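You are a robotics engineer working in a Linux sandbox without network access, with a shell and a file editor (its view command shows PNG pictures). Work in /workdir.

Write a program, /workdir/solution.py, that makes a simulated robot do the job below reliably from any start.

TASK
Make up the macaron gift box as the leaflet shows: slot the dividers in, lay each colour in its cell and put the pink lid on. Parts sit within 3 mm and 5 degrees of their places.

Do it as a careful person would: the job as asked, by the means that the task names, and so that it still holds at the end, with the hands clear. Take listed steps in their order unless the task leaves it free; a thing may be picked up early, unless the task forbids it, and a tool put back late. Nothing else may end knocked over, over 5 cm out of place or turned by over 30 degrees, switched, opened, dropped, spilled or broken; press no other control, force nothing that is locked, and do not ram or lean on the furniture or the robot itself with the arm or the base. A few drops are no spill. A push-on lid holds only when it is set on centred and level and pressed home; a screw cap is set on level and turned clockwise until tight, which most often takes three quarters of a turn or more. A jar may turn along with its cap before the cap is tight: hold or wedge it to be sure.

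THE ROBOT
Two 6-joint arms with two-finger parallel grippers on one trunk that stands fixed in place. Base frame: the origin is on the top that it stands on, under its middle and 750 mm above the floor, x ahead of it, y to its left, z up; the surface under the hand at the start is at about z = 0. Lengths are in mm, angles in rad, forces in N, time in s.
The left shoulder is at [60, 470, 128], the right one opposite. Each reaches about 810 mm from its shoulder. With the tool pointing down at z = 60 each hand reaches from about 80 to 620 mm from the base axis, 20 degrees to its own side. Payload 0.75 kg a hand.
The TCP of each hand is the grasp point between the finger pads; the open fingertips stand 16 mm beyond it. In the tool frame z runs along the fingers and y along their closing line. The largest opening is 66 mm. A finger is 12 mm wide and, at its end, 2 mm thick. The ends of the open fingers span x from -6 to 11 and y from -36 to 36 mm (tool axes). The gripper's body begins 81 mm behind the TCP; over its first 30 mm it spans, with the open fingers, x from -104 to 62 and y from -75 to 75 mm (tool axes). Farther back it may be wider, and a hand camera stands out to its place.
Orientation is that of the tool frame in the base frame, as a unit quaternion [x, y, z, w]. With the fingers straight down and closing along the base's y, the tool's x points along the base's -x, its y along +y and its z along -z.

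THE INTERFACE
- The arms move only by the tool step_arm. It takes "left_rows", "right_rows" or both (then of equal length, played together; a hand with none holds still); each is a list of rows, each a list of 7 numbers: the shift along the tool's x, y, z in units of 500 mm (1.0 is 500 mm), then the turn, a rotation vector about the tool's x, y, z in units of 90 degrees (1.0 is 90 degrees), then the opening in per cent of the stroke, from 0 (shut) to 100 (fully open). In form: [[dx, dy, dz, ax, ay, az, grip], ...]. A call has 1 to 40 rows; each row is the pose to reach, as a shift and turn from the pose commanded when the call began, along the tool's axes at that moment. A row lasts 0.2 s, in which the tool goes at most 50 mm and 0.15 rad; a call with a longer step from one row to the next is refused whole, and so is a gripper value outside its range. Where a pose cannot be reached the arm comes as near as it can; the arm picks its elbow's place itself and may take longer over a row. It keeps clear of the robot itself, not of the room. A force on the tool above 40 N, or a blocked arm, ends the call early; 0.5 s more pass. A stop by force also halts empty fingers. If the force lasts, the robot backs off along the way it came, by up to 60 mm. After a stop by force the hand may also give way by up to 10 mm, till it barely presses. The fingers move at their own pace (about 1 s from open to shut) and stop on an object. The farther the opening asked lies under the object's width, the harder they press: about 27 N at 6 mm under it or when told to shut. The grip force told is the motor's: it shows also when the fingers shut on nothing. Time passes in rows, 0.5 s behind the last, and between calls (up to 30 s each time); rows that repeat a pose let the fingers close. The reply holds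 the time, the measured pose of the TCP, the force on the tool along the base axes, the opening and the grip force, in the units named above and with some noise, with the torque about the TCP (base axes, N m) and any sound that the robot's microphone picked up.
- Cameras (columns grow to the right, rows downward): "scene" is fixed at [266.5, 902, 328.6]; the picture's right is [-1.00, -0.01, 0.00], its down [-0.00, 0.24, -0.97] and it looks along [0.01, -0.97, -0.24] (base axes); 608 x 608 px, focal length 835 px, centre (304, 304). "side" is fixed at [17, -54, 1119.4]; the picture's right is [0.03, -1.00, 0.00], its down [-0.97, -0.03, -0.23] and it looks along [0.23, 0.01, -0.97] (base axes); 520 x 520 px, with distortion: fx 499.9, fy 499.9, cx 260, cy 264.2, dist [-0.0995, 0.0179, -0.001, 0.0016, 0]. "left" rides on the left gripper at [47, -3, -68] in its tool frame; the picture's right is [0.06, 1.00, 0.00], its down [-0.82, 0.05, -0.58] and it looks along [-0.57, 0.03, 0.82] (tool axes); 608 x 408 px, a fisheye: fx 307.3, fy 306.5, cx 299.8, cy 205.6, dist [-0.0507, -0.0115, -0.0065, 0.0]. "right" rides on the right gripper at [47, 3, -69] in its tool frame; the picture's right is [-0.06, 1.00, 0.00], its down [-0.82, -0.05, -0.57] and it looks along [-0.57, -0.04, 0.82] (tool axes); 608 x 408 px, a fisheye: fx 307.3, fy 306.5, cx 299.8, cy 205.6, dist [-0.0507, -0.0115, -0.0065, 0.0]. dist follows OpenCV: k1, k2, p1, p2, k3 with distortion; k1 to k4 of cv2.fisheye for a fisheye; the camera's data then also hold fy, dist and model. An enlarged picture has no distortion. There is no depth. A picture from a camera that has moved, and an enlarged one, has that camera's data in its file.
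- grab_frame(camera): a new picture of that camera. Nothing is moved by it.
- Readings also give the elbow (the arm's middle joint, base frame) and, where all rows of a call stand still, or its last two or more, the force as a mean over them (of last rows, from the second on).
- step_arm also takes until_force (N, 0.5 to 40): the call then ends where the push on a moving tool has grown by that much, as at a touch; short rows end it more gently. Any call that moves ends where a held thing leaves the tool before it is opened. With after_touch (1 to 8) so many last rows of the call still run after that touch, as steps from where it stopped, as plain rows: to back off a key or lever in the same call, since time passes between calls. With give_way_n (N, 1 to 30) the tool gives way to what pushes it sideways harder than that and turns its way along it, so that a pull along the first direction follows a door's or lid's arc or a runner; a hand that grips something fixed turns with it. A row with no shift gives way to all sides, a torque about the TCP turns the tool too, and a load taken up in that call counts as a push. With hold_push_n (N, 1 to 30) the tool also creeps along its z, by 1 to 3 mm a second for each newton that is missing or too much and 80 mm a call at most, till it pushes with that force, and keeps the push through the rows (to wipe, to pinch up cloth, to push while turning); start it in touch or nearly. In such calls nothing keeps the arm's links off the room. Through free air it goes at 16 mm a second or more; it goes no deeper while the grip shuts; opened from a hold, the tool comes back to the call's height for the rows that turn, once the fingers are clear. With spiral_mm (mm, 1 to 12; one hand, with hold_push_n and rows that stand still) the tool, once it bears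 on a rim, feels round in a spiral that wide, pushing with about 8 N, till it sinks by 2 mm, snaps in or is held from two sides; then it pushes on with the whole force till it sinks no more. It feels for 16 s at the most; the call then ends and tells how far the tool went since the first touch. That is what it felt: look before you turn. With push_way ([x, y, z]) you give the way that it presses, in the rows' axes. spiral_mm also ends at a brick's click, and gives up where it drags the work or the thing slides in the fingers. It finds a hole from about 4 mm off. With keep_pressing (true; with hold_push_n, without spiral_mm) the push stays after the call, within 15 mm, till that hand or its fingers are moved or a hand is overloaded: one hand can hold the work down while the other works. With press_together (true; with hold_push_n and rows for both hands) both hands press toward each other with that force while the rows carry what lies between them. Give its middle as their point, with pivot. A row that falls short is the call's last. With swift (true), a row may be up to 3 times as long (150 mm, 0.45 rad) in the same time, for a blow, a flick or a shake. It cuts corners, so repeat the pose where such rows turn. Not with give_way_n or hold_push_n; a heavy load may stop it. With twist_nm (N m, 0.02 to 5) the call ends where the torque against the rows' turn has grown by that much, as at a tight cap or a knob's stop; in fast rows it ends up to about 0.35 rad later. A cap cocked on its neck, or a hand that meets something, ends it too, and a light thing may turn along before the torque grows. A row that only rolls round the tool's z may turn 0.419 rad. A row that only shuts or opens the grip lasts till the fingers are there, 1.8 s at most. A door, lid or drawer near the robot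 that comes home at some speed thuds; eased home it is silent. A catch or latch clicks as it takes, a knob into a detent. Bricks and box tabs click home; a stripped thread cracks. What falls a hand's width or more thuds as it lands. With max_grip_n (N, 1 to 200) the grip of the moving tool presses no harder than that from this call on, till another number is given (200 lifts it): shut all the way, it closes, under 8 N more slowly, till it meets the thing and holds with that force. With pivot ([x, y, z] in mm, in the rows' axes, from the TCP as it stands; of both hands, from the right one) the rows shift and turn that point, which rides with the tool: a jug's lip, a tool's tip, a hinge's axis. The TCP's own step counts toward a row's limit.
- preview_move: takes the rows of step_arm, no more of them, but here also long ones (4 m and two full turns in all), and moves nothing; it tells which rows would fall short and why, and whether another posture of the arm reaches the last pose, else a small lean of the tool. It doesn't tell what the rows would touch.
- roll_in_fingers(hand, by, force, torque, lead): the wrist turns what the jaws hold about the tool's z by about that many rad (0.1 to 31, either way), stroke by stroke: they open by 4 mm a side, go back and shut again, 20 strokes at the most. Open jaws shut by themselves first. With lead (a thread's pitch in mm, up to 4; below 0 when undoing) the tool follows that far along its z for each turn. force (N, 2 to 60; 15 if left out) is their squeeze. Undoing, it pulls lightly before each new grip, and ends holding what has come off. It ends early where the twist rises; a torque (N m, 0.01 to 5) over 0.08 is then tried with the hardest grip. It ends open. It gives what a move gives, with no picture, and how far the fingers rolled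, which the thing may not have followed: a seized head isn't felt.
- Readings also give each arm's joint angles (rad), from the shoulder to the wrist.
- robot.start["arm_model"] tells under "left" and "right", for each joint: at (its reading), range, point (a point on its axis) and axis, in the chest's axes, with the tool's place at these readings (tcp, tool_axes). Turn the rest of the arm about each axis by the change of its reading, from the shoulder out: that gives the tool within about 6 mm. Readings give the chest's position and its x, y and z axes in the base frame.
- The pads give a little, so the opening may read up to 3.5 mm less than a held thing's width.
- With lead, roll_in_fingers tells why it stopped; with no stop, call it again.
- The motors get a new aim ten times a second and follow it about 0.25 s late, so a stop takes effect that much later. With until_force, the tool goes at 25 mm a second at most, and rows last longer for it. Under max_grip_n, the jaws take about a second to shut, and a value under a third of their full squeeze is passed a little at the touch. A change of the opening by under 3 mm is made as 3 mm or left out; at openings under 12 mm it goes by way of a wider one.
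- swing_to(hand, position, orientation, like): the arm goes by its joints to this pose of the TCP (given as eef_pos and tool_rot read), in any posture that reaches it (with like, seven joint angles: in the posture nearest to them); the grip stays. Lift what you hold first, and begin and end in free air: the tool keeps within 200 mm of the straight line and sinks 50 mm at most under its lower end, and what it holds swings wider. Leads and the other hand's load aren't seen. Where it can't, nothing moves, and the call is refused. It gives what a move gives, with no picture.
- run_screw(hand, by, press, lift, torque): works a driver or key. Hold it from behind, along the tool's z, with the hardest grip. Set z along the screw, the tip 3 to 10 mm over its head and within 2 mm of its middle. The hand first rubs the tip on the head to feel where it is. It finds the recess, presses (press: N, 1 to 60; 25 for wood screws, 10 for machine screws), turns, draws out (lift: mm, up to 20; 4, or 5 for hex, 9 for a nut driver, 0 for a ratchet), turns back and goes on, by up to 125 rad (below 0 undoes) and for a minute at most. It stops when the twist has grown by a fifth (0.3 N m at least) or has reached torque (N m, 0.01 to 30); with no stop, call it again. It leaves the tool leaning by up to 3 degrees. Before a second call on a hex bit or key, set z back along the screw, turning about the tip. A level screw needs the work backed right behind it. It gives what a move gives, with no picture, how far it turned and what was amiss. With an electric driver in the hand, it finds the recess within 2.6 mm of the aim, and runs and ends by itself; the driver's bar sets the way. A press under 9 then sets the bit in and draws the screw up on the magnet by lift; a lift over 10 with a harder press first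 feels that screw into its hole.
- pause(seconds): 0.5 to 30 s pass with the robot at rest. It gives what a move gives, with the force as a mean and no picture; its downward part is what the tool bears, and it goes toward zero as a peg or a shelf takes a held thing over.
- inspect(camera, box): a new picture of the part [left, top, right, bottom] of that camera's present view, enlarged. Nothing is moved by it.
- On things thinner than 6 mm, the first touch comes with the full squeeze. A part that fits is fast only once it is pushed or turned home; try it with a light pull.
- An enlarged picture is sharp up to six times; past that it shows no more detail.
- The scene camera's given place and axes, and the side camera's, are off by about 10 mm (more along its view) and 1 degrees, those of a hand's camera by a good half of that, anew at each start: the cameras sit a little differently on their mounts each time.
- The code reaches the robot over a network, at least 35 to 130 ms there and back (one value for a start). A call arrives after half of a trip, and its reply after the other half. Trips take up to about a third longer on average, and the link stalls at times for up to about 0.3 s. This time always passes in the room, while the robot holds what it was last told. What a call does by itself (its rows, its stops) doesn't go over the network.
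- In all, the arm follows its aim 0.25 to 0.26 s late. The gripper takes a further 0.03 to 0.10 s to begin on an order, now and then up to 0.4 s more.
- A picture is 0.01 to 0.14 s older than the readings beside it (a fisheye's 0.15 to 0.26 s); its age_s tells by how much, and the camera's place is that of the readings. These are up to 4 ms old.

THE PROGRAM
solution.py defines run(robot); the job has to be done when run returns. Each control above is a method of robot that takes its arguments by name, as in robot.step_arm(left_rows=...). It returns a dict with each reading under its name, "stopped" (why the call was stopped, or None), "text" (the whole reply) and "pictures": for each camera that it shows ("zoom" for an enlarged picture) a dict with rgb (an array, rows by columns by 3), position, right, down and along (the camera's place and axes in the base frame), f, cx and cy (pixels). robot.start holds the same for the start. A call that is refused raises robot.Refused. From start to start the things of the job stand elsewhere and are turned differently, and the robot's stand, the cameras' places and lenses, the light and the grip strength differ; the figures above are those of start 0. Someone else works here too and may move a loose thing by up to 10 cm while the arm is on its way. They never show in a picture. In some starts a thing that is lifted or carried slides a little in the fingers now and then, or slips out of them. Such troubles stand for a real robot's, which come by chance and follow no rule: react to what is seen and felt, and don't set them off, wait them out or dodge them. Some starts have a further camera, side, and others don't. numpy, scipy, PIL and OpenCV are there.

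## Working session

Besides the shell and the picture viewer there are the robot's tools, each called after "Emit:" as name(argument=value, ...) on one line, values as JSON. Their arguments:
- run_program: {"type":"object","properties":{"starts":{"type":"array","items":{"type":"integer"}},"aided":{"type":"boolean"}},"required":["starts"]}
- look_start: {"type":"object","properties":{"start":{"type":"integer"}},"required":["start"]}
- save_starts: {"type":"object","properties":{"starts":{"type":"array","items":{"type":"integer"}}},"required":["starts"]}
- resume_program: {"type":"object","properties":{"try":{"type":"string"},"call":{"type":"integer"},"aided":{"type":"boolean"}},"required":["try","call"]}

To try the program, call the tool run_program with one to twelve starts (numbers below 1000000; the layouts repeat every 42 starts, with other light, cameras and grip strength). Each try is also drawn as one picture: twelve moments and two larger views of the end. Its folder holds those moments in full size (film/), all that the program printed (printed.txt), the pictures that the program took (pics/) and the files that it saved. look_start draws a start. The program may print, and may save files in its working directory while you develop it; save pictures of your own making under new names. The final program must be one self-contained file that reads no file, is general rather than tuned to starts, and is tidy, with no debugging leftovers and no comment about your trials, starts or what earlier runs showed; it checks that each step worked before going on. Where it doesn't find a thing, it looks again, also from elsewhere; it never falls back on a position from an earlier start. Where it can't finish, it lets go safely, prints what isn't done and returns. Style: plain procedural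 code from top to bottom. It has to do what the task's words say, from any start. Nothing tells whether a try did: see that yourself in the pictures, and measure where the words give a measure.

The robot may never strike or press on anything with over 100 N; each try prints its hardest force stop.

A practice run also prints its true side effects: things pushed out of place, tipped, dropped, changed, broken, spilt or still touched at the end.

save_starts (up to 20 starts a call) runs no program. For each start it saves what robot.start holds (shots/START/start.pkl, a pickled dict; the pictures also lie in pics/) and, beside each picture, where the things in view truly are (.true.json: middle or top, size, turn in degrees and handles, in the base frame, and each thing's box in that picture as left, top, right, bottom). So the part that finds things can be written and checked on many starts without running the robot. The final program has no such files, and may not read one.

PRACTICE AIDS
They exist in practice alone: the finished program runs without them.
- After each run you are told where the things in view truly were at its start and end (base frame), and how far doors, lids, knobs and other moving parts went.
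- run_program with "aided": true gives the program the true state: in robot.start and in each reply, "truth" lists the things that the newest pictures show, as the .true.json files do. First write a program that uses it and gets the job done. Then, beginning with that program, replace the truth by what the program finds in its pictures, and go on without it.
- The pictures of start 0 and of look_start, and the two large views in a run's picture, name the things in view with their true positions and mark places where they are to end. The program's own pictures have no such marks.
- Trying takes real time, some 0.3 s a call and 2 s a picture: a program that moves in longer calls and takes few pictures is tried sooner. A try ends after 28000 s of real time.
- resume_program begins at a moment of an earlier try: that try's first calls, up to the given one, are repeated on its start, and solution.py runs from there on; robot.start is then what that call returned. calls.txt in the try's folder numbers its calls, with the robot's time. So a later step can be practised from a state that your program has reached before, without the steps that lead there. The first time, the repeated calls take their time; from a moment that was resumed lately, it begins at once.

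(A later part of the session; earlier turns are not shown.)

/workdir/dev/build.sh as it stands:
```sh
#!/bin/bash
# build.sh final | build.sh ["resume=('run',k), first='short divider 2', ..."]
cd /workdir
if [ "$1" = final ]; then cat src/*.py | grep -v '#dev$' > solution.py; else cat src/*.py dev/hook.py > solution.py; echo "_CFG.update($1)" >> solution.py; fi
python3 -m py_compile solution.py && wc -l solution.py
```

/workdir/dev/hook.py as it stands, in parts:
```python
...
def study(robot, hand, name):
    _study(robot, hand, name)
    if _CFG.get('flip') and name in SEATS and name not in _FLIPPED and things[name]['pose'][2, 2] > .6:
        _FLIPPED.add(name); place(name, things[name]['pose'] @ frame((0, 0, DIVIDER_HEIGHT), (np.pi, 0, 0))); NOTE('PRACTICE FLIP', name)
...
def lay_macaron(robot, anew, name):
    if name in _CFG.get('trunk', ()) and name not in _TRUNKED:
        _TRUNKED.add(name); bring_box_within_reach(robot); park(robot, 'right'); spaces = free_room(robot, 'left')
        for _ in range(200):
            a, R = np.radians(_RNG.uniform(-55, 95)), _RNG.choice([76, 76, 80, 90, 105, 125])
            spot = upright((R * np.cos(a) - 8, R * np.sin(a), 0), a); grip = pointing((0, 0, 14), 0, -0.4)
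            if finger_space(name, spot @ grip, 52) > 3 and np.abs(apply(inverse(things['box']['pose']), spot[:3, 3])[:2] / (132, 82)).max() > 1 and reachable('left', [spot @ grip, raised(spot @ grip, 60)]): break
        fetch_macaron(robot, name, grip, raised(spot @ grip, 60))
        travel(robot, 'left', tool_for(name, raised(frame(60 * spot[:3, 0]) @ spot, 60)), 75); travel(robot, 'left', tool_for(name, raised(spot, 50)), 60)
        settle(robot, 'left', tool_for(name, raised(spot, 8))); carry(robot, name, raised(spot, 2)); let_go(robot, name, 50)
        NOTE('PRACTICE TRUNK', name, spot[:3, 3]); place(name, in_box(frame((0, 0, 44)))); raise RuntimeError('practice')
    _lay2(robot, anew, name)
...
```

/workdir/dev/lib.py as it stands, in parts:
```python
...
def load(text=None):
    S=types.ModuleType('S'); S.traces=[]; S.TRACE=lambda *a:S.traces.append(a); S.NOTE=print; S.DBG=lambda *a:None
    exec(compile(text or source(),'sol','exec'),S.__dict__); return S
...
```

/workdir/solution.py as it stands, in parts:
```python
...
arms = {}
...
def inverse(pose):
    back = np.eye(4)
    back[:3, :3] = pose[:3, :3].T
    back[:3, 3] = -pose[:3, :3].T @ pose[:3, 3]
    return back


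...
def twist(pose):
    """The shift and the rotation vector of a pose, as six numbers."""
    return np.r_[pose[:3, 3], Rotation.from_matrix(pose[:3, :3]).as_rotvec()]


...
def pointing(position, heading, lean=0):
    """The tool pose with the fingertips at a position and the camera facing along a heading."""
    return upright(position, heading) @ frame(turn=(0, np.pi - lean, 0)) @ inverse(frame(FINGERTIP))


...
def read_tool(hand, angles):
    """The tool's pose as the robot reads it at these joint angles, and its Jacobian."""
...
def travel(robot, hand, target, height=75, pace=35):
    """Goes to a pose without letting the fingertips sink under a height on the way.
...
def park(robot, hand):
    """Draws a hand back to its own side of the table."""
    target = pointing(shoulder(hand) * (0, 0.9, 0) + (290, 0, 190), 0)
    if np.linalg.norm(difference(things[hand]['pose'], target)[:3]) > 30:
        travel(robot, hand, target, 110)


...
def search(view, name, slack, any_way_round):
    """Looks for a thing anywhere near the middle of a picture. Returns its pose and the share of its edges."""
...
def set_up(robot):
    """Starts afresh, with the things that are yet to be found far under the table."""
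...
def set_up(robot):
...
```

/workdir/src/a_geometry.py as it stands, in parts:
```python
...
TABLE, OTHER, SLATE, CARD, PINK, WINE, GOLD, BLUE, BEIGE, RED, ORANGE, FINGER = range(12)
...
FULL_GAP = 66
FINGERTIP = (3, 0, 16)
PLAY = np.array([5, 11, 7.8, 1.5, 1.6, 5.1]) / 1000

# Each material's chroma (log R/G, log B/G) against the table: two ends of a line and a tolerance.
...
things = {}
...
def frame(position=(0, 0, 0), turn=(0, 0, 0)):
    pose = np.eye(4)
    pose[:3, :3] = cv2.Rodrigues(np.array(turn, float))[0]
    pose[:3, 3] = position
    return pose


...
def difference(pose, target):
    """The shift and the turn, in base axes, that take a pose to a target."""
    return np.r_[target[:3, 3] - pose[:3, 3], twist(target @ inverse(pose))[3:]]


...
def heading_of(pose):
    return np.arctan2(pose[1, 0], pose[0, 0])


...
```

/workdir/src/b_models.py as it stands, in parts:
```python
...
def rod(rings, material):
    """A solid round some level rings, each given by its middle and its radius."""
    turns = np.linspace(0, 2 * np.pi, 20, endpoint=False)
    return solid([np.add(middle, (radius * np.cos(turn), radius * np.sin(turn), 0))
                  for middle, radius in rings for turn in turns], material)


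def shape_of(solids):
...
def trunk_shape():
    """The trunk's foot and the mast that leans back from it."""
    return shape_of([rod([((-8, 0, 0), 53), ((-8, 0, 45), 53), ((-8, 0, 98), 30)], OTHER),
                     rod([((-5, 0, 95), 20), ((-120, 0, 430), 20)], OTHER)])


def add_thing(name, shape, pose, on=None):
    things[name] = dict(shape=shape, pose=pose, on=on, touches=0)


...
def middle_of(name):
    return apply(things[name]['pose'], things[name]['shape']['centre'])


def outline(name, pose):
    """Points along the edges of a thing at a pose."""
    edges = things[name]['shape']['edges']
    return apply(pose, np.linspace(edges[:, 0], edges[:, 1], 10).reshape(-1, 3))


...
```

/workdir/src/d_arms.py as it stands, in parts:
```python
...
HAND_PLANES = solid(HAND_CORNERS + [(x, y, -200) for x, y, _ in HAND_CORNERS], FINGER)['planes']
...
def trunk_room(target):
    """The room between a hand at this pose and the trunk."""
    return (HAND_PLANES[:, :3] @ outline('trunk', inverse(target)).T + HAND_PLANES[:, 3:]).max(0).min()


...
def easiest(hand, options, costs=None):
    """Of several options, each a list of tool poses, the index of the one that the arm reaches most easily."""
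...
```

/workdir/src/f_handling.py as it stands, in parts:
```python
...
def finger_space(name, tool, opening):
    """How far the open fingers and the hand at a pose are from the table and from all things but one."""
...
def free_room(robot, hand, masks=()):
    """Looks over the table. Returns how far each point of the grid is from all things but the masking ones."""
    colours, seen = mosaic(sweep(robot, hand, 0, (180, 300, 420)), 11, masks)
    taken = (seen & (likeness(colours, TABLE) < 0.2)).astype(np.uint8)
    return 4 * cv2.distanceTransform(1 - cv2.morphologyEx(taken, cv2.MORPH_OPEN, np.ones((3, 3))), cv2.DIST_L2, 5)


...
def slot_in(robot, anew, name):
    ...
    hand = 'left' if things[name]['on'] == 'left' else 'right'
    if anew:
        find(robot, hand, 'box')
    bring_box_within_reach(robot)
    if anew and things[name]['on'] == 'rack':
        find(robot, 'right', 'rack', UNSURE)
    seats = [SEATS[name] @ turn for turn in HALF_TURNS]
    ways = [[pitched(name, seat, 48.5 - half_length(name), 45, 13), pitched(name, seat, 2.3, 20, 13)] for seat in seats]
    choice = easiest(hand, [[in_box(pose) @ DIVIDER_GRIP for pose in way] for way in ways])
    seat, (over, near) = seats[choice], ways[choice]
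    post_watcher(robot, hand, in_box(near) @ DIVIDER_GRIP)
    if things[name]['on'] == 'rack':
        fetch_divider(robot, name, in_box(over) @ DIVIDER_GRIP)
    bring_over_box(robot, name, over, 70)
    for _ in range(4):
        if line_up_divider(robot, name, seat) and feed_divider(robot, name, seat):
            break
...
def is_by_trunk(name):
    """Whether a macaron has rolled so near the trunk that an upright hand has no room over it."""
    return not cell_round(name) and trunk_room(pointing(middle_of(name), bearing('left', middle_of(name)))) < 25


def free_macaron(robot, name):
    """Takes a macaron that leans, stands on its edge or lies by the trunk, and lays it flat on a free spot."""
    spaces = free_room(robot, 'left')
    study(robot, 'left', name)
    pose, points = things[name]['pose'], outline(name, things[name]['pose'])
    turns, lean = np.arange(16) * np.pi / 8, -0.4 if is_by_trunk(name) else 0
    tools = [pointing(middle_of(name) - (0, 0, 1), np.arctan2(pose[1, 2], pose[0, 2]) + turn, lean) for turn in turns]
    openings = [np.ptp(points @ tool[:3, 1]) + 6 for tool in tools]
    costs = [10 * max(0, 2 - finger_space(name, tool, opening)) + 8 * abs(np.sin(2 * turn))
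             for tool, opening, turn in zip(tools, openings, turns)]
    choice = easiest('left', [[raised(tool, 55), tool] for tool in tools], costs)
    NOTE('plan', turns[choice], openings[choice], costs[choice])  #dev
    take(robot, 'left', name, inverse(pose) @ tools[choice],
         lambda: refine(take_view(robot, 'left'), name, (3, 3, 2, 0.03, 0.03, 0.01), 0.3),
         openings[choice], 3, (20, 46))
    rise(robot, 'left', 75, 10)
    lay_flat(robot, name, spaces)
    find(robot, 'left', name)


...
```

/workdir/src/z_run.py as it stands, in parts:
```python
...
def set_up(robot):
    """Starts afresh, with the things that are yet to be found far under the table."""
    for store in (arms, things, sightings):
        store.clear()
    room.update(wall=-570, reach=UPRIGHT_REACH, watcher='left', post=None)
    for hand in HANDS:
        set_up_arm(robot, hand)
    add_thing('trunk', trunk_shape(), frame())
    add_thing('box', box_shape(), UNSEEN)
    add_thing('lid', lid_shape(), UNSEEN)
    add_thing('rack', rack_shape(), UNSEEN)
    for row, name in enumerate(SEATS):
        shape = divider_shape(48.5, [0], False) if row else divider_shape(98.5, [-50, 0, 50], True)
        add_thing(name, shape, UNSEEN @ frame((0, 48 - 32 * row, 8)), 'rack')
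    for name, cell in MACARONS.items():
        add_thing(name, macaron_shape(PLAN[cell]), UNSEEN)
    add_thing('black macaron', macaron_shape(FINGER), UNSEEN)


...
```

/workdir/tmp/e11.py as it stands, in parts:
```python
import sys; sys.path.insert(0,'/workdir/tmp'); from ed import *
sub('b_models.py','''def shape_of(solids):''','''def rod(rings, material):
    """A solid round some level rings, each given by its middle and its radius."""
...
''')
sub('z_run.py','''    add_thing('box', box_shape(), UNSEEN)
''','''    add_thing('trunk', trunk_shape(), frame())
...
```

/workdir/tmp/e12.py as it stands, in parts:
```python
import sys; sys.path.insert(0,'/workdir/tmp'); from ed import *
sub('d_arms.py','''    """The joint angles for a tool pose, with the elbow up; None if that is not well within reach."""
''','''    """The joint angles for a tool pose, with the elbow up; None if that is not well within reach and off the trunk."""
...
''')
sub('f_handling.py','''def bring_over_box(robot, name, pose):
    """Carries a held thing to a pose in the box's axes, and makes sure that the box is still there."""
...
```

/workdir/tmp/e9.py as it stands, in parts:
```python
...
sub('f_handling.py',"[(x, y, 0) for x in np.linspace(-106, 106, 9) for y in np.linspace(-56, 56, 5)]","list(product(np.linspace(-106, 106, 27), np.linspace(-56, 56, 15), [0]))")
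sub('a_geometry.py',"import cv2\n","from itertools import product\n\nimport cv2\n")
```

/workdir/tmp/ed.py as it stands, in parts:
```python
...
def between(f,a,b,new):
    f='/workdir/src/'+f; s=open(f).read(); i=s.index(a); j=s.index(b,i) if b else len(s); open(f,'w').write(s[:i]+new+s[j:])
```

View /workdir/runs/043_start133/film.png

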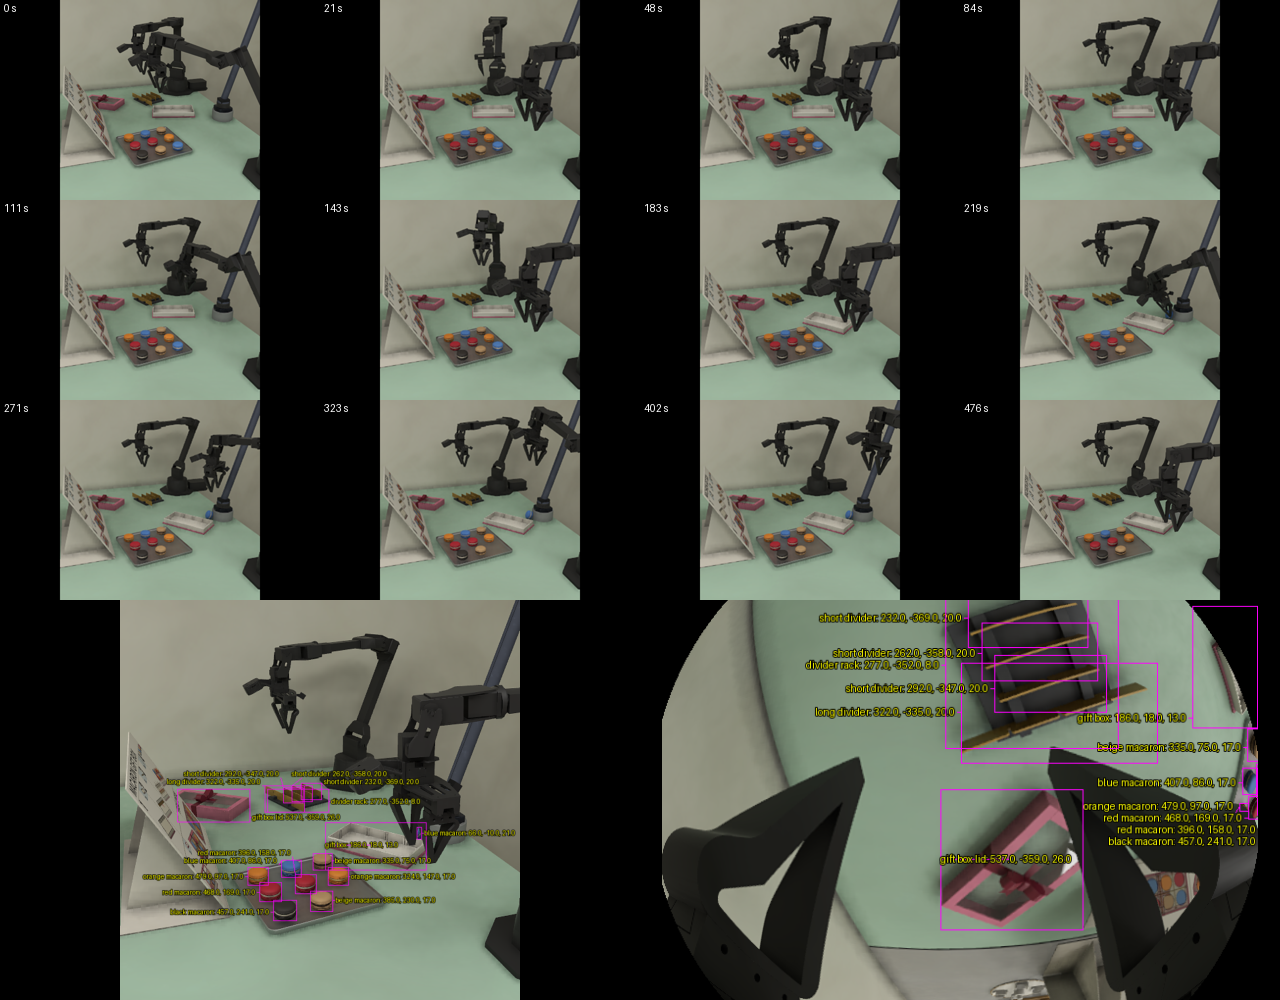

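```bash
cd /workdir && cat > tmp/w4.py <<'EOF'
import sys; sys.path.insert(0,'/workdir'); import solution as S
import glob,os,pickle,numpy as np,re
S.add_thing('trunk',S.trunk_shape(),S.frame())
for d in sorted(glob.glob('/workdir/runs/'+sys.argv[1]+'*')):
    L=pickle.load(open(d+'/log.pkl','rb')); print('==',d)
    for i,(n,k,r,T) in enumerate(L['calls']):
        t=r.get('text','')
        if 'out of reach' in t:
            j=t.index('out of reach'); p=np.eye(4); p[:3,3]=r['left_eef_pos']; p[:3,:3]=S.Rotation.from_quat(r['left_tool_rot']).as_matrix()
            print(i,t[max(0,j-40):j+230].split('\n')[-1 if t[max(0,j-40):j+230].count('\n')==0 else 0][:260] if 0 else [l for l in t.split('\n') if 'out of reach' in l][0][:230],'|',p[:3,3].round(),p[:3,2].round(2),round(np.degrees(S.heading_of(p)-np.pi)%360),'room',round(S.trunk_room(p)),np.round(r['left_joint angles'],2))
EOF
python3 tmp/w4.py 043
```

```text
== /workdir/runs/043_start133
117 left hand out of reach, approached as far as the arm can: row 9 (row 9: the arm would meet the robot's body; short by 7.0 mm and 0.035 rad) | [ 32.  48. 118.] [-0.02 -0.2  -0.98] 313 room 6 [1.64 0.14 0.   1.78 0.   1.02 0.81]
118 left hand out of reach, approached as far as the arm can: row 1 (row 1: the arm would meet the robot's body; short by 7.0 mm and 0.017 rad) | [ 32.  48. 118.] [-0.02 -0.2  -0.98] 313 room 6 [1.64 0.14 0.   1.78 0.   1.02 0.81]
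142 left hand out of reach, approached as far as the arm can: row 2 (row 2: the arm would meet the robot's body; short by 3.0 mm and 0.0 rad) | [ 83. -14.  35.] [-0.28  0.34 -0.9 ] 309 room 41 [1.43 0.85 0.   0.94 0.24 1.74 0.52]
184 left hand out of reach, approached as far as the arm can: row 3 (row 3: the arm would meet the robot's body; short by 9.0 mm and 0.0 rad) | [83.  5. 41.] [-0.36 -0.21 -0.91] 40 room 48 [1.35 0.42 0.   1.7  0.51 0.95 1.74]
== /workdir/runs/043_start75
122 left hand out of reach, approached as far as the arm can: row 3 (row 3: the arm would meet the robot's body; short by 7.0 mm and 0.0 rad) | [80. 22. 36.] [-0.28 -0.26 -0.92] 48 room 40 [1.38 0.34 0.   1.84 0.47 0.81 1.91]
147 left hand out of reach, approached as far as the arm can: row 2 (row 2: the arm would meet the robot's body; short by 11.0 mm and 0.0 rad) | [80. 33. 54.] [-0.19 -0.34 -0.92] 66 room 39 [1.42 0.23 0.   1.94 0.39 0.69 2.29]
173 left hand out of reach, approached as far as the arm can: row 4 (row 4: the arm would meet the robot's body; short by 4.0 mm and 0.0 rad) | [79.  7. 28.] [-0.33  0.21 -0.92] 334 room 29 [1.4  0.67 0.   1.28 0.3  1.47 0.86]
174 left hand out of reach, approached as far as the arm can: row 1 (row 1: the arm would meet the robot's body; short by 5.0 mm and 0.017 rad) | [79.  7. 28.] [-0.33  0.21 -0.92] 334 room 29 [1.4  0.67 0.   1.28 0.3  1.47 0.86]
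263 left hand out of reach, approached as far as the arm can: row 2 (row 2: the arm would meet the robot's body; short by 5.0 mm and 0.0 rad) | [31. 82. 48.] [-0.35 -0.16 -0.92] 31 room 36 [1.46 0.2  0.   2.01 0.5  0.87 1.68]
289 left hand out of reach, approached as far as the arm can: row 4 (row 4: the arm would meet the robot's body; short by 5.0 mm and 0.0 rad) | [ 9. 85. 28.] [ 0.19 -0.33 -0.92] 123 room 28 [ 1.84  0.17  0.    2.14 -0.49  0.61 -1.92]
290 left hand out of reach, approached as far as the arm can: row 1 (row 1: the arm would meet the robot's body; short by 6.0 mm and 0.017 rad) | [ 9. 85. 28.] [ 0.19 -0.33 -0.92] 123 room 28 [ 1.84  0.17  0.    2.14 -0.49  0.61 -1.92]
293 left hand out of reach, approached as far as the arm can: row 1 (row 1: the arm would meet the robot's body; short by 15.0 mm and 0.035 rad) | [ 9. 83. 28.] [ 0.19 -0.34 -0.92] 123 room 29 [ 1.84  0.17  0.    2.14 -0.5   0.6  -1.92]
294 left hand out of reach, approached as far as the arm can: row 1 (row 1: the arm would meet the robot's body; short by 20.0 mm and 0.035 rad) | [10. 83. 28.] [ 0.19 -0.34 -0.92] 123 room 29 [ 1.84  0.17  0.    2.14 -0.5   0.61 -1.92]
377 left hand out of reach, approached as far as the arm can: row 2 (row 2: the arm would meet the robot's body; short by 6.0 mm and 0.0 rad) | [70. 40. 41.] [-0.39  0.02 -0.92] 2 room 40 [1.37 0.44 0.   1.65 0.42 1.19 1.22]
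402 left hand out of reach, approached as far as the arm can: row 2 (row 2: the arm would meet the robot's body; short by 3.0 mm and 0.0 rad) | [60. 59. 46.] [-0.17 -0.34 -0.92] 69 room 41 [1.47 0.16 0.   2.07 0.36 0.61 2.41]
== /workdir/runs/043_start80
117 left hand out of reach, approached as far as the arm can: row 2 (row 2: the arm would meet the robot's body; short by 5.0 mm and 0.0 rad) | [53. 60. 39.] [-0.38 -0.14 -0.91] 20 room 39 [1.39 0.3  0.   1.9  0.53 0.94 1.43]
141 left hand out of reach, approached as far as the arm can: row 2 (row 2: the arm would meet the robot's body; short by 8.0 mm and 0.0 rad) | [38. 77. 55.] [ 0.03 -0.4  -0.92] 98 room 33 [ 1.66  0.06  0.    2.17 -0.13  0.5  -2.83]
167 left hand out of reach, approached as far as the arm can: row 2 (row 2: the arm would meet the robot's body; short by 12.0 mm and 0.0 rad) | [62. 56. 58.] [-0.41 -0.03 -0.91] 3 room 37 [1.37 0.34 0.   1.76 0.46 1.14 1.2 ]
```

```bash
cd /workdir && cat src/*.py | grep -v '#dev$' > solution.py && cat >> solution.py <<'EOF'

def run(robot):
    set_up(robot)
    park(robot, 'right')
    travel(robot, 'left', pointing((170, 40, 110), 0, -0.4))
    back = inverse(read_tool('left', arms['left']['command'])[0])
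    import re
    first = True
    for lean, opening, height in ((-0.4, 46, 14), (-0.4, 66, 14), (-0.4, 46, 24), (-0.7, 46, 14), (-0.7, 46, 24), (-0.25, 46, 20)):
        line = []
        for angle in np.radians((-40, 0, 45, 90)):
            for skew in (0, 0.4):
                poses = [pointing((r * np.cos(angle) - 8, r * np.sin(angle), height), angle + skew, lean) for r in [150] + list(range(104, 58, -2))]
                rows = [(twist(back @ p) / np.repeat((500, np.pi / 2), 3)).tolist() + [opening / 0.66] for p in poses]
                text = robot.preview_move(left_rows=rows)['text']
                if first: print(text[:700]); first = False
                m = re.search(r'rows? (\d+)', text)
                line.append(104 - 2 * (int(m.group(1)) - 2) if m else None)
        print(lean, opening, height, line)
EOF
```

```text
(no output)
```

Emit:
run_program(starts=[80])

```text
start 80: the program ran to its end; ended at 13 s after 50 calls; force stops 0; side effects: none; picture: runs/044_start80/film.png
truly, at the start (base frame, mm): gift box middle [278.0, 5.0, 13.0], turned 176.0 degrees; long divider middle [356.0, -205.0, 20.0], turned -87.0 degrees; short divider middle [260.0, -210.0, 20.0], turned -87.0 degrees; short divider middle [292.0, -208.0, 20.0], turned -87.0 degrees; short divider middle [324.0, -206.0, 20.0], turned -87.0 degrees; red macaron middle [397.0, 241.0, 17.0], turned -85.0 degrees; orange macaron middle [476.0, 174.0, 17.0], turned -48.0 degrees; blue macaron middle [318.0, 307.0, 17.0], turned -11.0 degrees; beige macaron middle [331.0, 162.0, 17.0], turned 26.0 degrees; blue macaron middle [404.0, 168.0, 17.0], turned -74.0 degrees; beige macaron middle [391.0, 314.0, 17.0], turned -37.0 degrees; red macaron middle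 [470.0, 247.0, 17.0], turned 0.0 degrees; orange macaron middle [325.0, 235.0, 17.0], turned 37.0 degrees; gift box lid middle [384.0, -443.0, 26.0], turned 12.0 degrees; divider rack middle [308.0, -207.0, 8.0], turned -87.0 degrees; square tray middle [397.0, 241.0, 6.0], turned -85.0 degrees
truly, at the end (base frame, mm): gift box middle [278.0, 5.0, 13.0], turned 176.0 degrees; long divider middle [356.0, -205.0, 20.0], turned -87.0 degrees; short divider middle [260.0, -210.0, 20.0], turned -87.0 degrees; short divider middle [292.0, -208.0, 20.0], turned -87.0 degrees; short divider middle [324.0, -206.0, 20.0], turned -87.0 degrees; red macaron middle [397.0, 241.0, 17.0], turned -85.0 degrees; orange macaron middle [476.0, 174.0, 17.0], turned -48.0 degrees; blue macaron middle [318.0, 307.0, 17.0], turned -11.0 degrees; beige macaron middle [331.0, 162.0, 17.0], turned 26.0 degrees; blue macaron middle [404.0, 168.0, 17.0], turned -74.0 degrees; beige macaron middle [391.0, 314.0, 17.0], turned -37.0 degrees; red macaron middle [470.0, 247.0, 17.0], turned 0.0 degrees; orange macaron middle [325.0, 235.0, 17.0], turned 37.0 degrees; gift box lid middle [384.0, -443.0, 26.0], turned 12.0 degrees; divider rack middle [308.0, -207.0, 8.0], turned -87.0 degrees; square tray middle [397.0, 241.0, 6.0], turned -85.0 degrees
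left hand would fall short: row 1 (row 1: the arm is stretched; short by 41.0 mm and 0.157 rad; another posture of the arm reaches the last pose)
-0.4 46 14 [106, 106, None, 64, None, None, 106, 106]
-0.4 66 14 [106, 106, None, 64, None, None, 106, 106]
-0.4 46 24 [106, 106, None, 68, None, 62, 106, 106]
-0.7 46 14 [106, 106, None, 60, None, None, 106, 106]
-0.7 46 24 [106, 106, None, 68, None, 62, None, 106]
-0.25 46 20 [106, 68, None, 68, None, 62, 106, 106]
```

```bash
cd /workdir && cat > tmp/e13.py <<'EOF'
import sys; sys.path.insert(0,'/workdir/tmp'); from ed import *
between('f_handling.py','def free_macaron(robot, name):','    choice = easiest(','''def free_macaron(robot, name):
    """Takes a macaron that leans, stands on its edge or lies by the trunk, and lays it flat on a free spot.

    By the trunk, the hand faces and leans away from it.
    """
    study(robot, 'left', name)
    spaces = free_room(robot, 'left')
    pose, points = things[name]['pose'], outline(name, things[name]['pose'])
    facing, lean = (difference(things['trunk']['pose'], pose), -0.4) if is_by_trunk(name) else (pose[:, 2], 0)
    turns = np.arange(-8, 8) * np.pi / 8
    tools = [pointing(middle_of(name) - (0, 0, 1), np.arctan2(facing[1], facing[0]) + turn, lean) for turn in turns]
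    openings = [np.ptp(points @ tool[:3, 1]) + 6 for tool in tools]
    costs = [10 * max(0, 2 - finger_space(name, tool, opening)) + 8 * abs(np.sin(2 * turn)) + 150 * abs(lean * turn)
             for tool, opening, turn in zip(tools, openings, turns)]
''')
sub('f_handling.py','''facing, lean = (difference(things['trunk']['pose'], pose), -0.4) if is_by_trunk(name) else (pose[:, 2], 0)''',
 '''facing, lean = (middle_of(name) - TRUNK_FOOT, -0.4) if is_by_trunk(name) else (pose[:, 2], 0)''')
sub('b_models.py','''    return shape_of([rod([((-8, 0, 0), 53), ((-8, 0, 45), 53), ((-8, 0, 98), 30)], OTHER),
                     rod([((-5, 0, 95), 20), ((-120, 0, 430), 20)], OTHER)])
''','''    return shape_of([rod([((0, 0, 0), 53), ((0, 0, 45), 53), ((0, 0, 98), 30)], OTHER),
                     rod([((3, 0, 95), 20), ((-112, 0, 430), 20)], OTHER)])
''')
sub('z_run.py',"add_thing('trunk', trunk_shape(), frame())","add_thing('trunk', trunk_shape(), frame(TRUNK_FOOT))")
sub('a_geometry.py',"FINGERTIP = (3, 0, 16)\n","FINGERTIP = (3, 0, 16)\nTRUNK_FOOT = (-8, 0, 0)\n")
sub('d_arms.py',"outline('trunk', inverse(target)).T + HAND_PLANES[:, 3:]).max(0).min()","points.T + HAND_PLANES[:, 3:]).max(0).min()")
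sub('d_arms.py','''    return (HAND_PLANES[:, :3] @ points.T''','''    points = outline('trunk', inverse(target) @ things['trunk']['pose'])
    return (HAND_PLANES[:, :3] @ points.T''')
EOF
python3 tmp/e13.py && sed -i "s/S.add_thing('trunk',S.trunk_shape(),S.frame())/S.add_thing('trunk',S.trunk_shape(),S.frame(S.TRUNK_FOOT))/" tmp/w4.py && sed -i "s/_RNG.uniform(-55, 95)/_RNG.uniform(-45, 75)/; s/settle(robot, 'left', tool_for(name, raised(spot, 8))); carry/settle(robot, 'left', tool_for(name, raised(frame(12 * spot[:3, 0]) @ spot, 8))); carry/; s/travel(robot, 'left', tool_for(name, raised(spot, 50)), 60)/travel(robot, 'left', tool_for(name, raised(frame(12 * spot[:3, 0]) @ spot, 50)), 60)/" dev/hook.py && dev/build.sh "trunk=('blue macaron 1','beige macaron 1','red macaron 1'), skip=('divider',), last='red macaron 1', tries=5"
```

```text
2018 solution.py
```

Emit:
run_program(starts=[133,75,80,78])

```text
start 133: the program ran to its end; ended at 636 s after 294 calls; force stops 0; side effects: none; picture: runs/045_start133/film.png
truly, at the start (base frame, mm): gift box middle [208.0, -128.0, 13.0], turned -16.0 degrees; long divider middle [322.0, -335.0, 20.0], turned -70.0 degrees; short divider middle [232.0, -369.0, 20.0], turned -70.0 degrees; short divider middle [262.0, -358.0, 20.0], turned -70.0 degrees; short divider middle [292.0, -347.0, 20.0], turned -70.0 degrees; red macaron middle [396.0, 158.0, 17.0], turned -81.0 degrees; orange macaron middle [479.0, 97.0, 17.0], turned -44.0 degrees; blue macaron middle [313.0, 220.0, 17.0], turned -7.0 degrees; beige macaron middle [335.0, 75.0, 17.0], turned 30.0 degrees; blue macaron middle [407.0, 86.0, 17.0], turned -70.0 degrees; beige macaron middle [385.0, 230.0, 17.0], turned -33.0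 degrees; red macaron middle [468.0, 169.0, 17.0], turned 4.0 degrees; orange macaron middle [324.0, 147.0, 17.0], turned 41.0 degrees; gift box lid middle [537.0, -359.0, 26.0], turned 142.0 degrees; square tray middle [396.0, 158.0, 6.0], turned -81.0 degrees; divider rack middle [277.0, -352.0, 8.0], turned -70.0 degrees
truly, at the end (base frame, mm): gift box middle [184.0, 24.0, 13.0], turned -51.0 degrees; long divider middle [322.0, -335.0, 20.0], turned -70.0 degrees; short divider middle [232.0, -369.0, 20.0], turned -70.0 degrees; short divider middle [262.0, -358.0, 20.0], turned -70.0 degrees; short divider middle [292.0, -347.0, 20.0], turned -70.0 degrees; red macaron middle [396.0, 158.0, 17.0], turned -81.0 degrees; orange macaron middle [479.0, 97.0, 17.0], turned -44.0 degrees; blue macaron middle [155.0, 98.0, 17.0], turned -13.0 degrees; beige macaron middle [335.0, 75.0, 17.0], turned 30.0 degrees; blue macaron middle [407.0, 86.0, 17.0], turned -70.0 degrees; beige macaron middle [187.0, 59.0, 17.0], turned -76.0 degrees; red macaron middle [219.0, 20.0, 17.0], turned -136.0 degrees; orange macaron middle [324.0, 147.0, 17.0], turned 41.0 degrees; gift box lid middle [537.0, -359.0, 26.0], turned 142.0 degrees; divider rack middle [277.0, -352.0, 8.0], turned -70.0 degrees; black macaron middle [457.0, 241.0, 17.0], turned -81.0 degrees
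Trouble: the box is no longer where it was.
Trouble: practice.
Trouble: practice.
The gift box is made up.

start 75: the program ran to its end; ended at 680 s after 338 calls; force stops 0; side effects: none; picture: runs/045_start75/film.png
truly, at the start (base frame, mm): gift box middle [186.0, -68.0, 13.0], turned 33.0 degrees; long divider middle [383.0, -340.0, 20.0], turned -97.0 degrees; short divider middle [287.0, -329.0, 20.0], turned -97.0 degrees; short divider middle [319.0, -333.0, 20.0], turned -97.0 degrees; short divider middle [351.0, -336.0, 20.0], turned -97.0 degrees; red macaron middle [370.0, 228.0, 17.0], turned -120.0 degrees; orange macaron middle [396.0, 128.0, 17.0], turned -83.0 degrees; blue macaron middle [344.0, 328.0, 17.0], turned -46.0 degrees; beige macaron middle [270.0, 202.0, 17.0], turned -9.0 degrees; blue macaron middle [333.0, 165.0, 17.0], turned -109.0 degrees; beige macaron middle [407.0, 291.0, 17.0], turned -72.0 degrees; red macaron middle [433.0, 191.0, 17.0], turned -35.0 degrees; orange macaron middle [307.0, 265.0, 17.0], turned 2.0 degrees; gift box lid middle [545.0, -385.0, 26.0], turned 55.0 degrees; square tray middle [370.0, 228.0, 6.0], turned -120.0 degrees; black macaron middle [470.0, 254.0, 17.0], turned -120.0 degrees
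truly, at the end (base frame, mm): gift box middle [213.0, 12.0, 13.0], turned -1.0 degrees; long divider middle [383.0, -340.0, 20.0], turned -97.0 degrees; short divider middle [287.0, -329.0, 20.0], turned -97.0 degrees; short divider middle [319.0, -333.0, 20.0], turned -97.0 degrees; short divider middle [351.0, -336.0, 20.0], turned -97.0 degrees; red macaron middle [370.0, 228.0, 17.0], turned -120.0 degrees; orange macaron middle [396.0, 128.0, 17.0], turned -83.0 degrees; blue macaron middle [138.0, 37.0, 17.0], turned -14.0 degrees; beige macaron middle [188.0, 36.0, 17.0], turned 50.0 degrees; blue macaron middle [333.0, 165.0, 17.0], turned -109.0 degrees; beige macaron middle [407.0, 291.0, 17.0], turned -72.0 degrees; red macaron middle [238.0, 35.0, 17.0], turned -86.0 degrees; orange macaron middle [307.0, 265.0, 17.0], turned 2.0 degrees; gift box lid middle [545.0, -385.0, 26.0], turned 55.0 degrees; divider rack middle [335.0, -334.0, 8.0], turned -97.0 degrees; square tray middle [370.0, 228.0, 6.0], turned -120.0 degrees
Trouble: practice.
Trouble: practice.
Trouble: practice.
The gift box is made up.

start 80: the program ran to its end; ended at 602 s after 283 calls; force stops 0; side effects: none; picture: runs/045_start80/film.png
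truly, at the start (base frame, mm): gift box middle [278.0, 5.0, 13.0], turned 176.0 degrees; long divider middle [356.0, -205.0, 20.0], turned -87.0 degrees; short divider middle [260.0, -210.0, 20.0], turned -87.0 degrees; short divider middle [292.0, -208.0, 20.0], turned -87.0 degrees; short divider middle [324.0, -206.0, 20.0], turned -87.0 degrees; red macaron middle [397.0, 241.0, 17.0], turned -85.0 degrees; orange macaron middle [476.0, 174.0, 17.0], turned -48.0 degrees; blue macaron middle [318.0, 307.0, 17.0], turned -11.0 degrees; beige macaron middle [331.0, 162.0, 17.0], turned 26.0 degrees; blue macaron middle [404.0, 168.0, 17.0], turned -74.0 degrees; beige macaron middle [391.0, 314.0, 17.0], turned -37.0 degrees; red macaron middle [470.0, 247.0, 17.0], turned 0.0 degrees; orange macaron middle [325.0, 235.0, 17.0], turned 37.0 degrees; gift box lid middle [384.0, -443.0, 26.0], turned 12.0 degrees; divider rack middle [308.0, -207.0, 8.0], turned -87.0 degrees; square tray middle [397.0, 241.0, 6.0], turned -85.0 degrees
truly, at the end (base frame, mm): gift box middle [210.0, 13.0, 13.0], turned -180.0 degrees; long divider middle [356.0, -205.0, 20.0], turned -87.0 degrees; short divider middle [260.0, -210.0, 20.0], turned -87.0 degrees; short divider middle [292.0, -208.0, 20.0], turned -87.0 degrees; short divider middle [324.0, -206.0, 20.0], turned -87.0 degrees; red macaron middle [235.0, 39.0, 17.0], turned -136.0 degrees; orange macaron middle [476.0, 174.0, 17.0], turned -48.0 degrees; blue macaron middle [135.0, 39.0, 17.0], turned 20.0 degrees; beige macaron middle [185.0, 38.0, 17.0], turned 93.0 degrees; blue macaron middle [404.0, 168.0, 17.0], turned -74.0 degrees; beige macaron middle [391.0, 314.0, 17.0], turned -37.0 degrees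; red macaron middle [470.0, 247.0, 17.0], turned 0.0 degrees; orange macaron middle [325.0, 235.0, 17.0], turned 37.0 degrees; gift box lid middle [384.0, -443.0, 26.0], turned 12.0 degrees; black macaron middle [464.0, 320.0, 17.0], turned -85.0 degrees; divider rack middle [308.0, -207.0, 8.0], turned -87.0 degrees
Trouble: the blue macaron 1 is no longer where it was.
Trouble: practice.
Trouble: practice.
The gift box is made up.

start 78: the program ran to its end; ended at 734 s after 375 calls; force stops 0; side effects: none; picture: runs/045_start78/film.png
truly, at the start (base frame, mm): gift box middle [276.0, 19.0, 13.0], turned -67.0 degrees; long divider middle [234.0, -237.0, 20.0], turned -96.0 degrees; short divider middle [139.0, -227.0, 20.0], turned -96.0 degrees; short divider middle [171.0, -230.0, 20.0], turned -96.0 degrees; short divider middle [202.0, -234.0, 20.0], turned -96.0 degrees; red macaron middle [341.0, 316.0, 17.0], turned -110.0 degrees; orange macaron middle [383.0, 222.0, 17.0], turned -73.0 degrees; blue macaron middle [298.0, 410.0, 17.0], turned -36.0 degrees; beige macaron middle [247.0, 273.0, 17.0], turned 1.0 degrees; blue macaron middle [315.0, 248.0, 17.0], turned -99.0 degrees; beige macaron middle [366.0, 385.0, 17.0], turned -62.0 degrees; red macaron middle [409.0, 291.0, 17.0], turned -25.0 degrees; orange macaron middle [272.0, 342.0, 17.0], turned 12.0 degrees; gift box lid middle [419.0, -336.0, 26.0], turned 153.0 degrees; black macaron middle [434.0, 359.0, 17.0], turned -110.0 degrees; square tray middle [341.0, 316.0, 6.0], turned -110.0 degrees
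truly, at the end (base frame, mm): gift box middle [221.0, 11.0, 13.0], turned 0.0 degrees; long divider middle [234.0, -237.0, 20.0], turned -96.0 degrees; short divider middle [139.0, -227.0, 20.0], turned -96.0 degrees; short divider middle [171.0, -230.0, 20.0], turned -96.0 degrees; short divider middle [202.0, -234.0, 20.0], turned -96.0 degrees; red macaron middle [341.0, 316.0, 17.0], turned -110.0 degrees; orange macaron middle [383.0, 222.0, 17.0], turned -73.0 degrees; blue macaron middle [298.0, 410.0, 17.0], turned -36.0 degrees; beige macaron middle [195.0, 36.0, 17.0], turned -45.0 degrees; blue macaron middle [145.0, 35.0, 17.0], turned -81.0 degrees; beige macaron middle [366.0, 385.0, 17.0], turned -62.0 degrees; red macaron middle [245.0, 36.0, 17.0], turned -67.0 degrees; orange macaron middle [272.0, 342.0, 17.0], turned 12.0 degrees; gift box lid middle [419.0, -336.0, 26.0], turned 153.0 degrees; square tray middle [341.0, 316.0, 6.0], turned -110.0 degrees; black macaron middle [434.0, 359.0, 17.0], turned -110.0 degrees
Trouble: practice.
Trouble: practice.
Trouble: practice.
The gift box is made up.
```

```bash
cd /workdir && grep -hE "PRACT|cut short|no post|plan|fallen|tip over" runs/045*/notes.txt | cut -c1-120; python3 tmp/w4.py 045; grep -B4 -A3 "no longer" runs/045_start133/notes.txt runs/045_start80/notes.txt | cut -c1-170; cat > tmp/w5.py <<'EOF'
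import sys,glob,re,numpy as np
for pat in sys.argv[1:]:
    v=[];b=[]
    for f in glob.glob('/workdir/runs/'+pat+'*/notes.txt'):
        t=open(f).read(); v+=[float(x) for x in re.findall(r'refine left \w+ macaron \d ([\d.]+)',t)]; b+=[float(x) for x in re.findall(r'refine left box ([\d.]+)',t)]
    print(pat,len(v),np.percentile(v,[0,5,50]).round(2),len(b),np.percentile(b,[0,5,50]).round(2))
EOF
python3 tmp/w5.py 036 045
```

```text
[142] PRACTICE TRUNK beige macaron 1 [67.63 -7.48  0.  ]
[155] fallen 3 beige macaron 1 0.83 [71.14 -5.23 13.37] [ 0.02 -0.02  1.  ] -49.0
[161] plan 0.0 46.309814299476656 0.0
[172] tip over beige macaron 1 [187.   245.84  28.18] [ 0.38  0.02 -0.93]
[231] PRACTICE TRUNK red macaron 1 [66.49 15.06  0.  ]
[244] fallen 3 red macaron 1 0.8 [71.31 16.5  13.18] [ 0.01  0.01 -1.  ] -57.0
[250] plan 0.0 46.49501936712997 0.0
[260] tip over red macaron 1 [185.09 247.42  27.57] [ 0.37  0.02 -0.93]
[96] PRACTICE TRUNK blue macaron 1 [67.5   8.74  0.  ]
[109] fallen 3 blue macaron 1 0.97 [66.92  9.54 13.13] [-0.  0.  1.] -1.0
[115] plan 0.0 46.06907194936962 0.0
[127] tip over blue macaron 1 [185.83 247.07  26.8 ] [ 0.39  0.02 -0.92]
[189] PRACTICE TRUNK beige macaron 1 [32.1  64.56  0.  ]
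[201] fallen 3 beige macaron 1 1.01 [32.65 66.13 14.84] [-0.01  0.    1.  ] 0.0
[208] plan 0.0 46.434409118093335 0.0
[219] tip over beige macaron 1 [184.37 127.18  28.44] [ 0.39  0.   -0.92]
[276] PRACTICE TRUNK red macaron 1 [60.08 33.78  0.  ]
[289] fallen 3 red macaron 1 0.95 [56.93 34.15 17.53] [ 0.07 -0.43  0.9 ] 2.0
[295] plan 0.0 48.45607687081677 0.0
[305] tip over red macaron 1 [182.78 128.83  31.7 ] [ 0.39  0.   -0.92]
[97] PRACTICE TRUNK blue macaron 1 [64.52 22.72  0.  ]
[109] fallen 3 blue macaron 1 1.01 [65.27 22.43 15.46] [-0.   -0.03  1.  ] 1.0
[115] plan 0.0 46.780960764262915 0.0
[125] tip over blue macaron 1 [189.26 152.6   27.71] [ 0.39  0.02 -0.92]
[174] no posture left [116.34 -74.38  88.3 ] 2.6024923447492783
[185] PRACTICE TRUNK beige macaron 1 [ 57.22 -39.02   0.  ]
[192] fallen 1 beige macaron 1 0.01 [210.31  10.6   56.89] [-0.01 -0.    1.  ] 0.0
[214] fallen 3 beige macaron 1 1.01 [ 60.41 -37.35  15.76] [0.03 0.03 1.  ] 39.0
[221] plan 0.0 46.83689225433591 0.0
[235] tip over beige macaron 1 [188.8  152.59  28.14] [ 0.38  0.01 -0.92]
[284] no posture left [134.63 -67.84  88.8 ] 2.6976151105211836
[293] PRACTICE TRUNK red macaron 1 [ 73.27 -38.66   0.  ]
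[300] fallen 1 red macaron 1 0.01 [210.     9.77  57.09] [-0.01  0.    1.  ] 0.0
[322] fallen 3 red macaron 1 1.0 [ 75.22 -38.06  13.46] [-0.    0.02  1.  ] -1.0
[328] plan 0.0 46.458207163068636 0.0
[341] tip over red macaron 1 [189.64 153.68  27.46] [ 0.38 -0.   -0.92]
[136] PRACTICE TRUNK beige macaron 1 [ 31.77 118.5    0.  ]
[148] fallen 3 beige macaron 1 1.01 [ 34.25 117.85  15.82] [ 0.01 -0.02  1.  ] -2.0
[155] plan 0.0 46.64294528430332 0.0
[166] tip over beige macaron 1 [182.43 246.5   28.14] [ 0.39  0.01 -0.92]
[221] PRACTICE TRUNK red macaron 1 [ 64.48 101.84   0.  ]
[233] fallen 3 red macaron 1 0.99 [ 64.79 100.44  14.22] [0.02 0.06 1.  ] -0.0
[239] plan 0.0 46.63730561910911 0.0
[249] tip over red macaron 1 [185.13 247.16  28.72] [ 0.4  -0.   -0.92]
== /workdir/runs/045_start133
== /workdir/runs/045_start75
== /workdir/runs/045_start78
== /workdir/runs/045_start80
runs/045_start133/notes.txt-[42] spot beige macaron 2 [340.  72.   4.]
runs/045_start133/notes.txt-[42] spot black macaron [460. 236.   4.]
runs/045_start133/notes.txt-[49] box move right [ 214.22 -126.52   -0.52] [190.  20.   0.] -50.0 547.2771937818324
runs/045_start133/notes.txt-[54] MOVED box [26.11 43.51 -2.46] 1.0
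runs/045_start133/notes.txt:[54] TROUBLE the box is no longer where it was 
runs/045_start133/notes.txt-[62] recognise blue macaron 1 1.0 [316.91 219.76   6.18] [ 0.91 -0.24  2.18]
runs/045_start133/notes.txt-[69] box move right [239.42 -82.84   0.99] [190.  20.   0.] -50.0 547.2771937818324
runs/045_start133/notes.txt-[79] take box 1.9 [-0.48  1.   -0.59]
--
runs/045_start80/notes.txt-[61] carry [-0.76  0.51 -1.03  0.21  0.22 -0.38] 2.2
runs/045_start80/notes.txt-[62] carry [0.07 0.45 0.69 0.05 0.1  0.19] 2.2
runs/045_start80/notes.txt-[77] recognise blue macaron 1 0.99 [317.46 308.79   5.29] [1.46 0.79 1.29]
runs/045_start80/notes.txt-[79] recognise blue macaron 1 1.0 [340.18 289.02   5.01] [ 22.72 -19.77  -0.27]
runs/045_start80/notes.txt:[79] TROUBLE the blue macaron 1 is no longer where it was 
runs/045_start80/notes.txt-[87] recognise blue macaron 1 1.0 [339.79 288.6    6.1 ] [-0.39 -0.42  1.08]
runs/045_start80/notes.txt-[87] lean blue macaron 1 0.0 441.0
runs/045_start80/notes.txt-[89] recognise blue macaron 1 0.96 [340.82 287.14   5.67] [ 1.04 -1.46 -0.43]
036 412 [0.45 0.63 0.87] 412 [0.93 0.97 0.99]
045 56 [0.76 0.79 0.94] 36 [0.96 0.98 1.  ]
```

```bash
cd /workdir && rm -rf old/src_045 && cp -r src old/src_045 && dev/build.sh "drop=dict(names=['macaron'], range=[(60,330)], p=1)"
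```

```text
2018 solution.py
```

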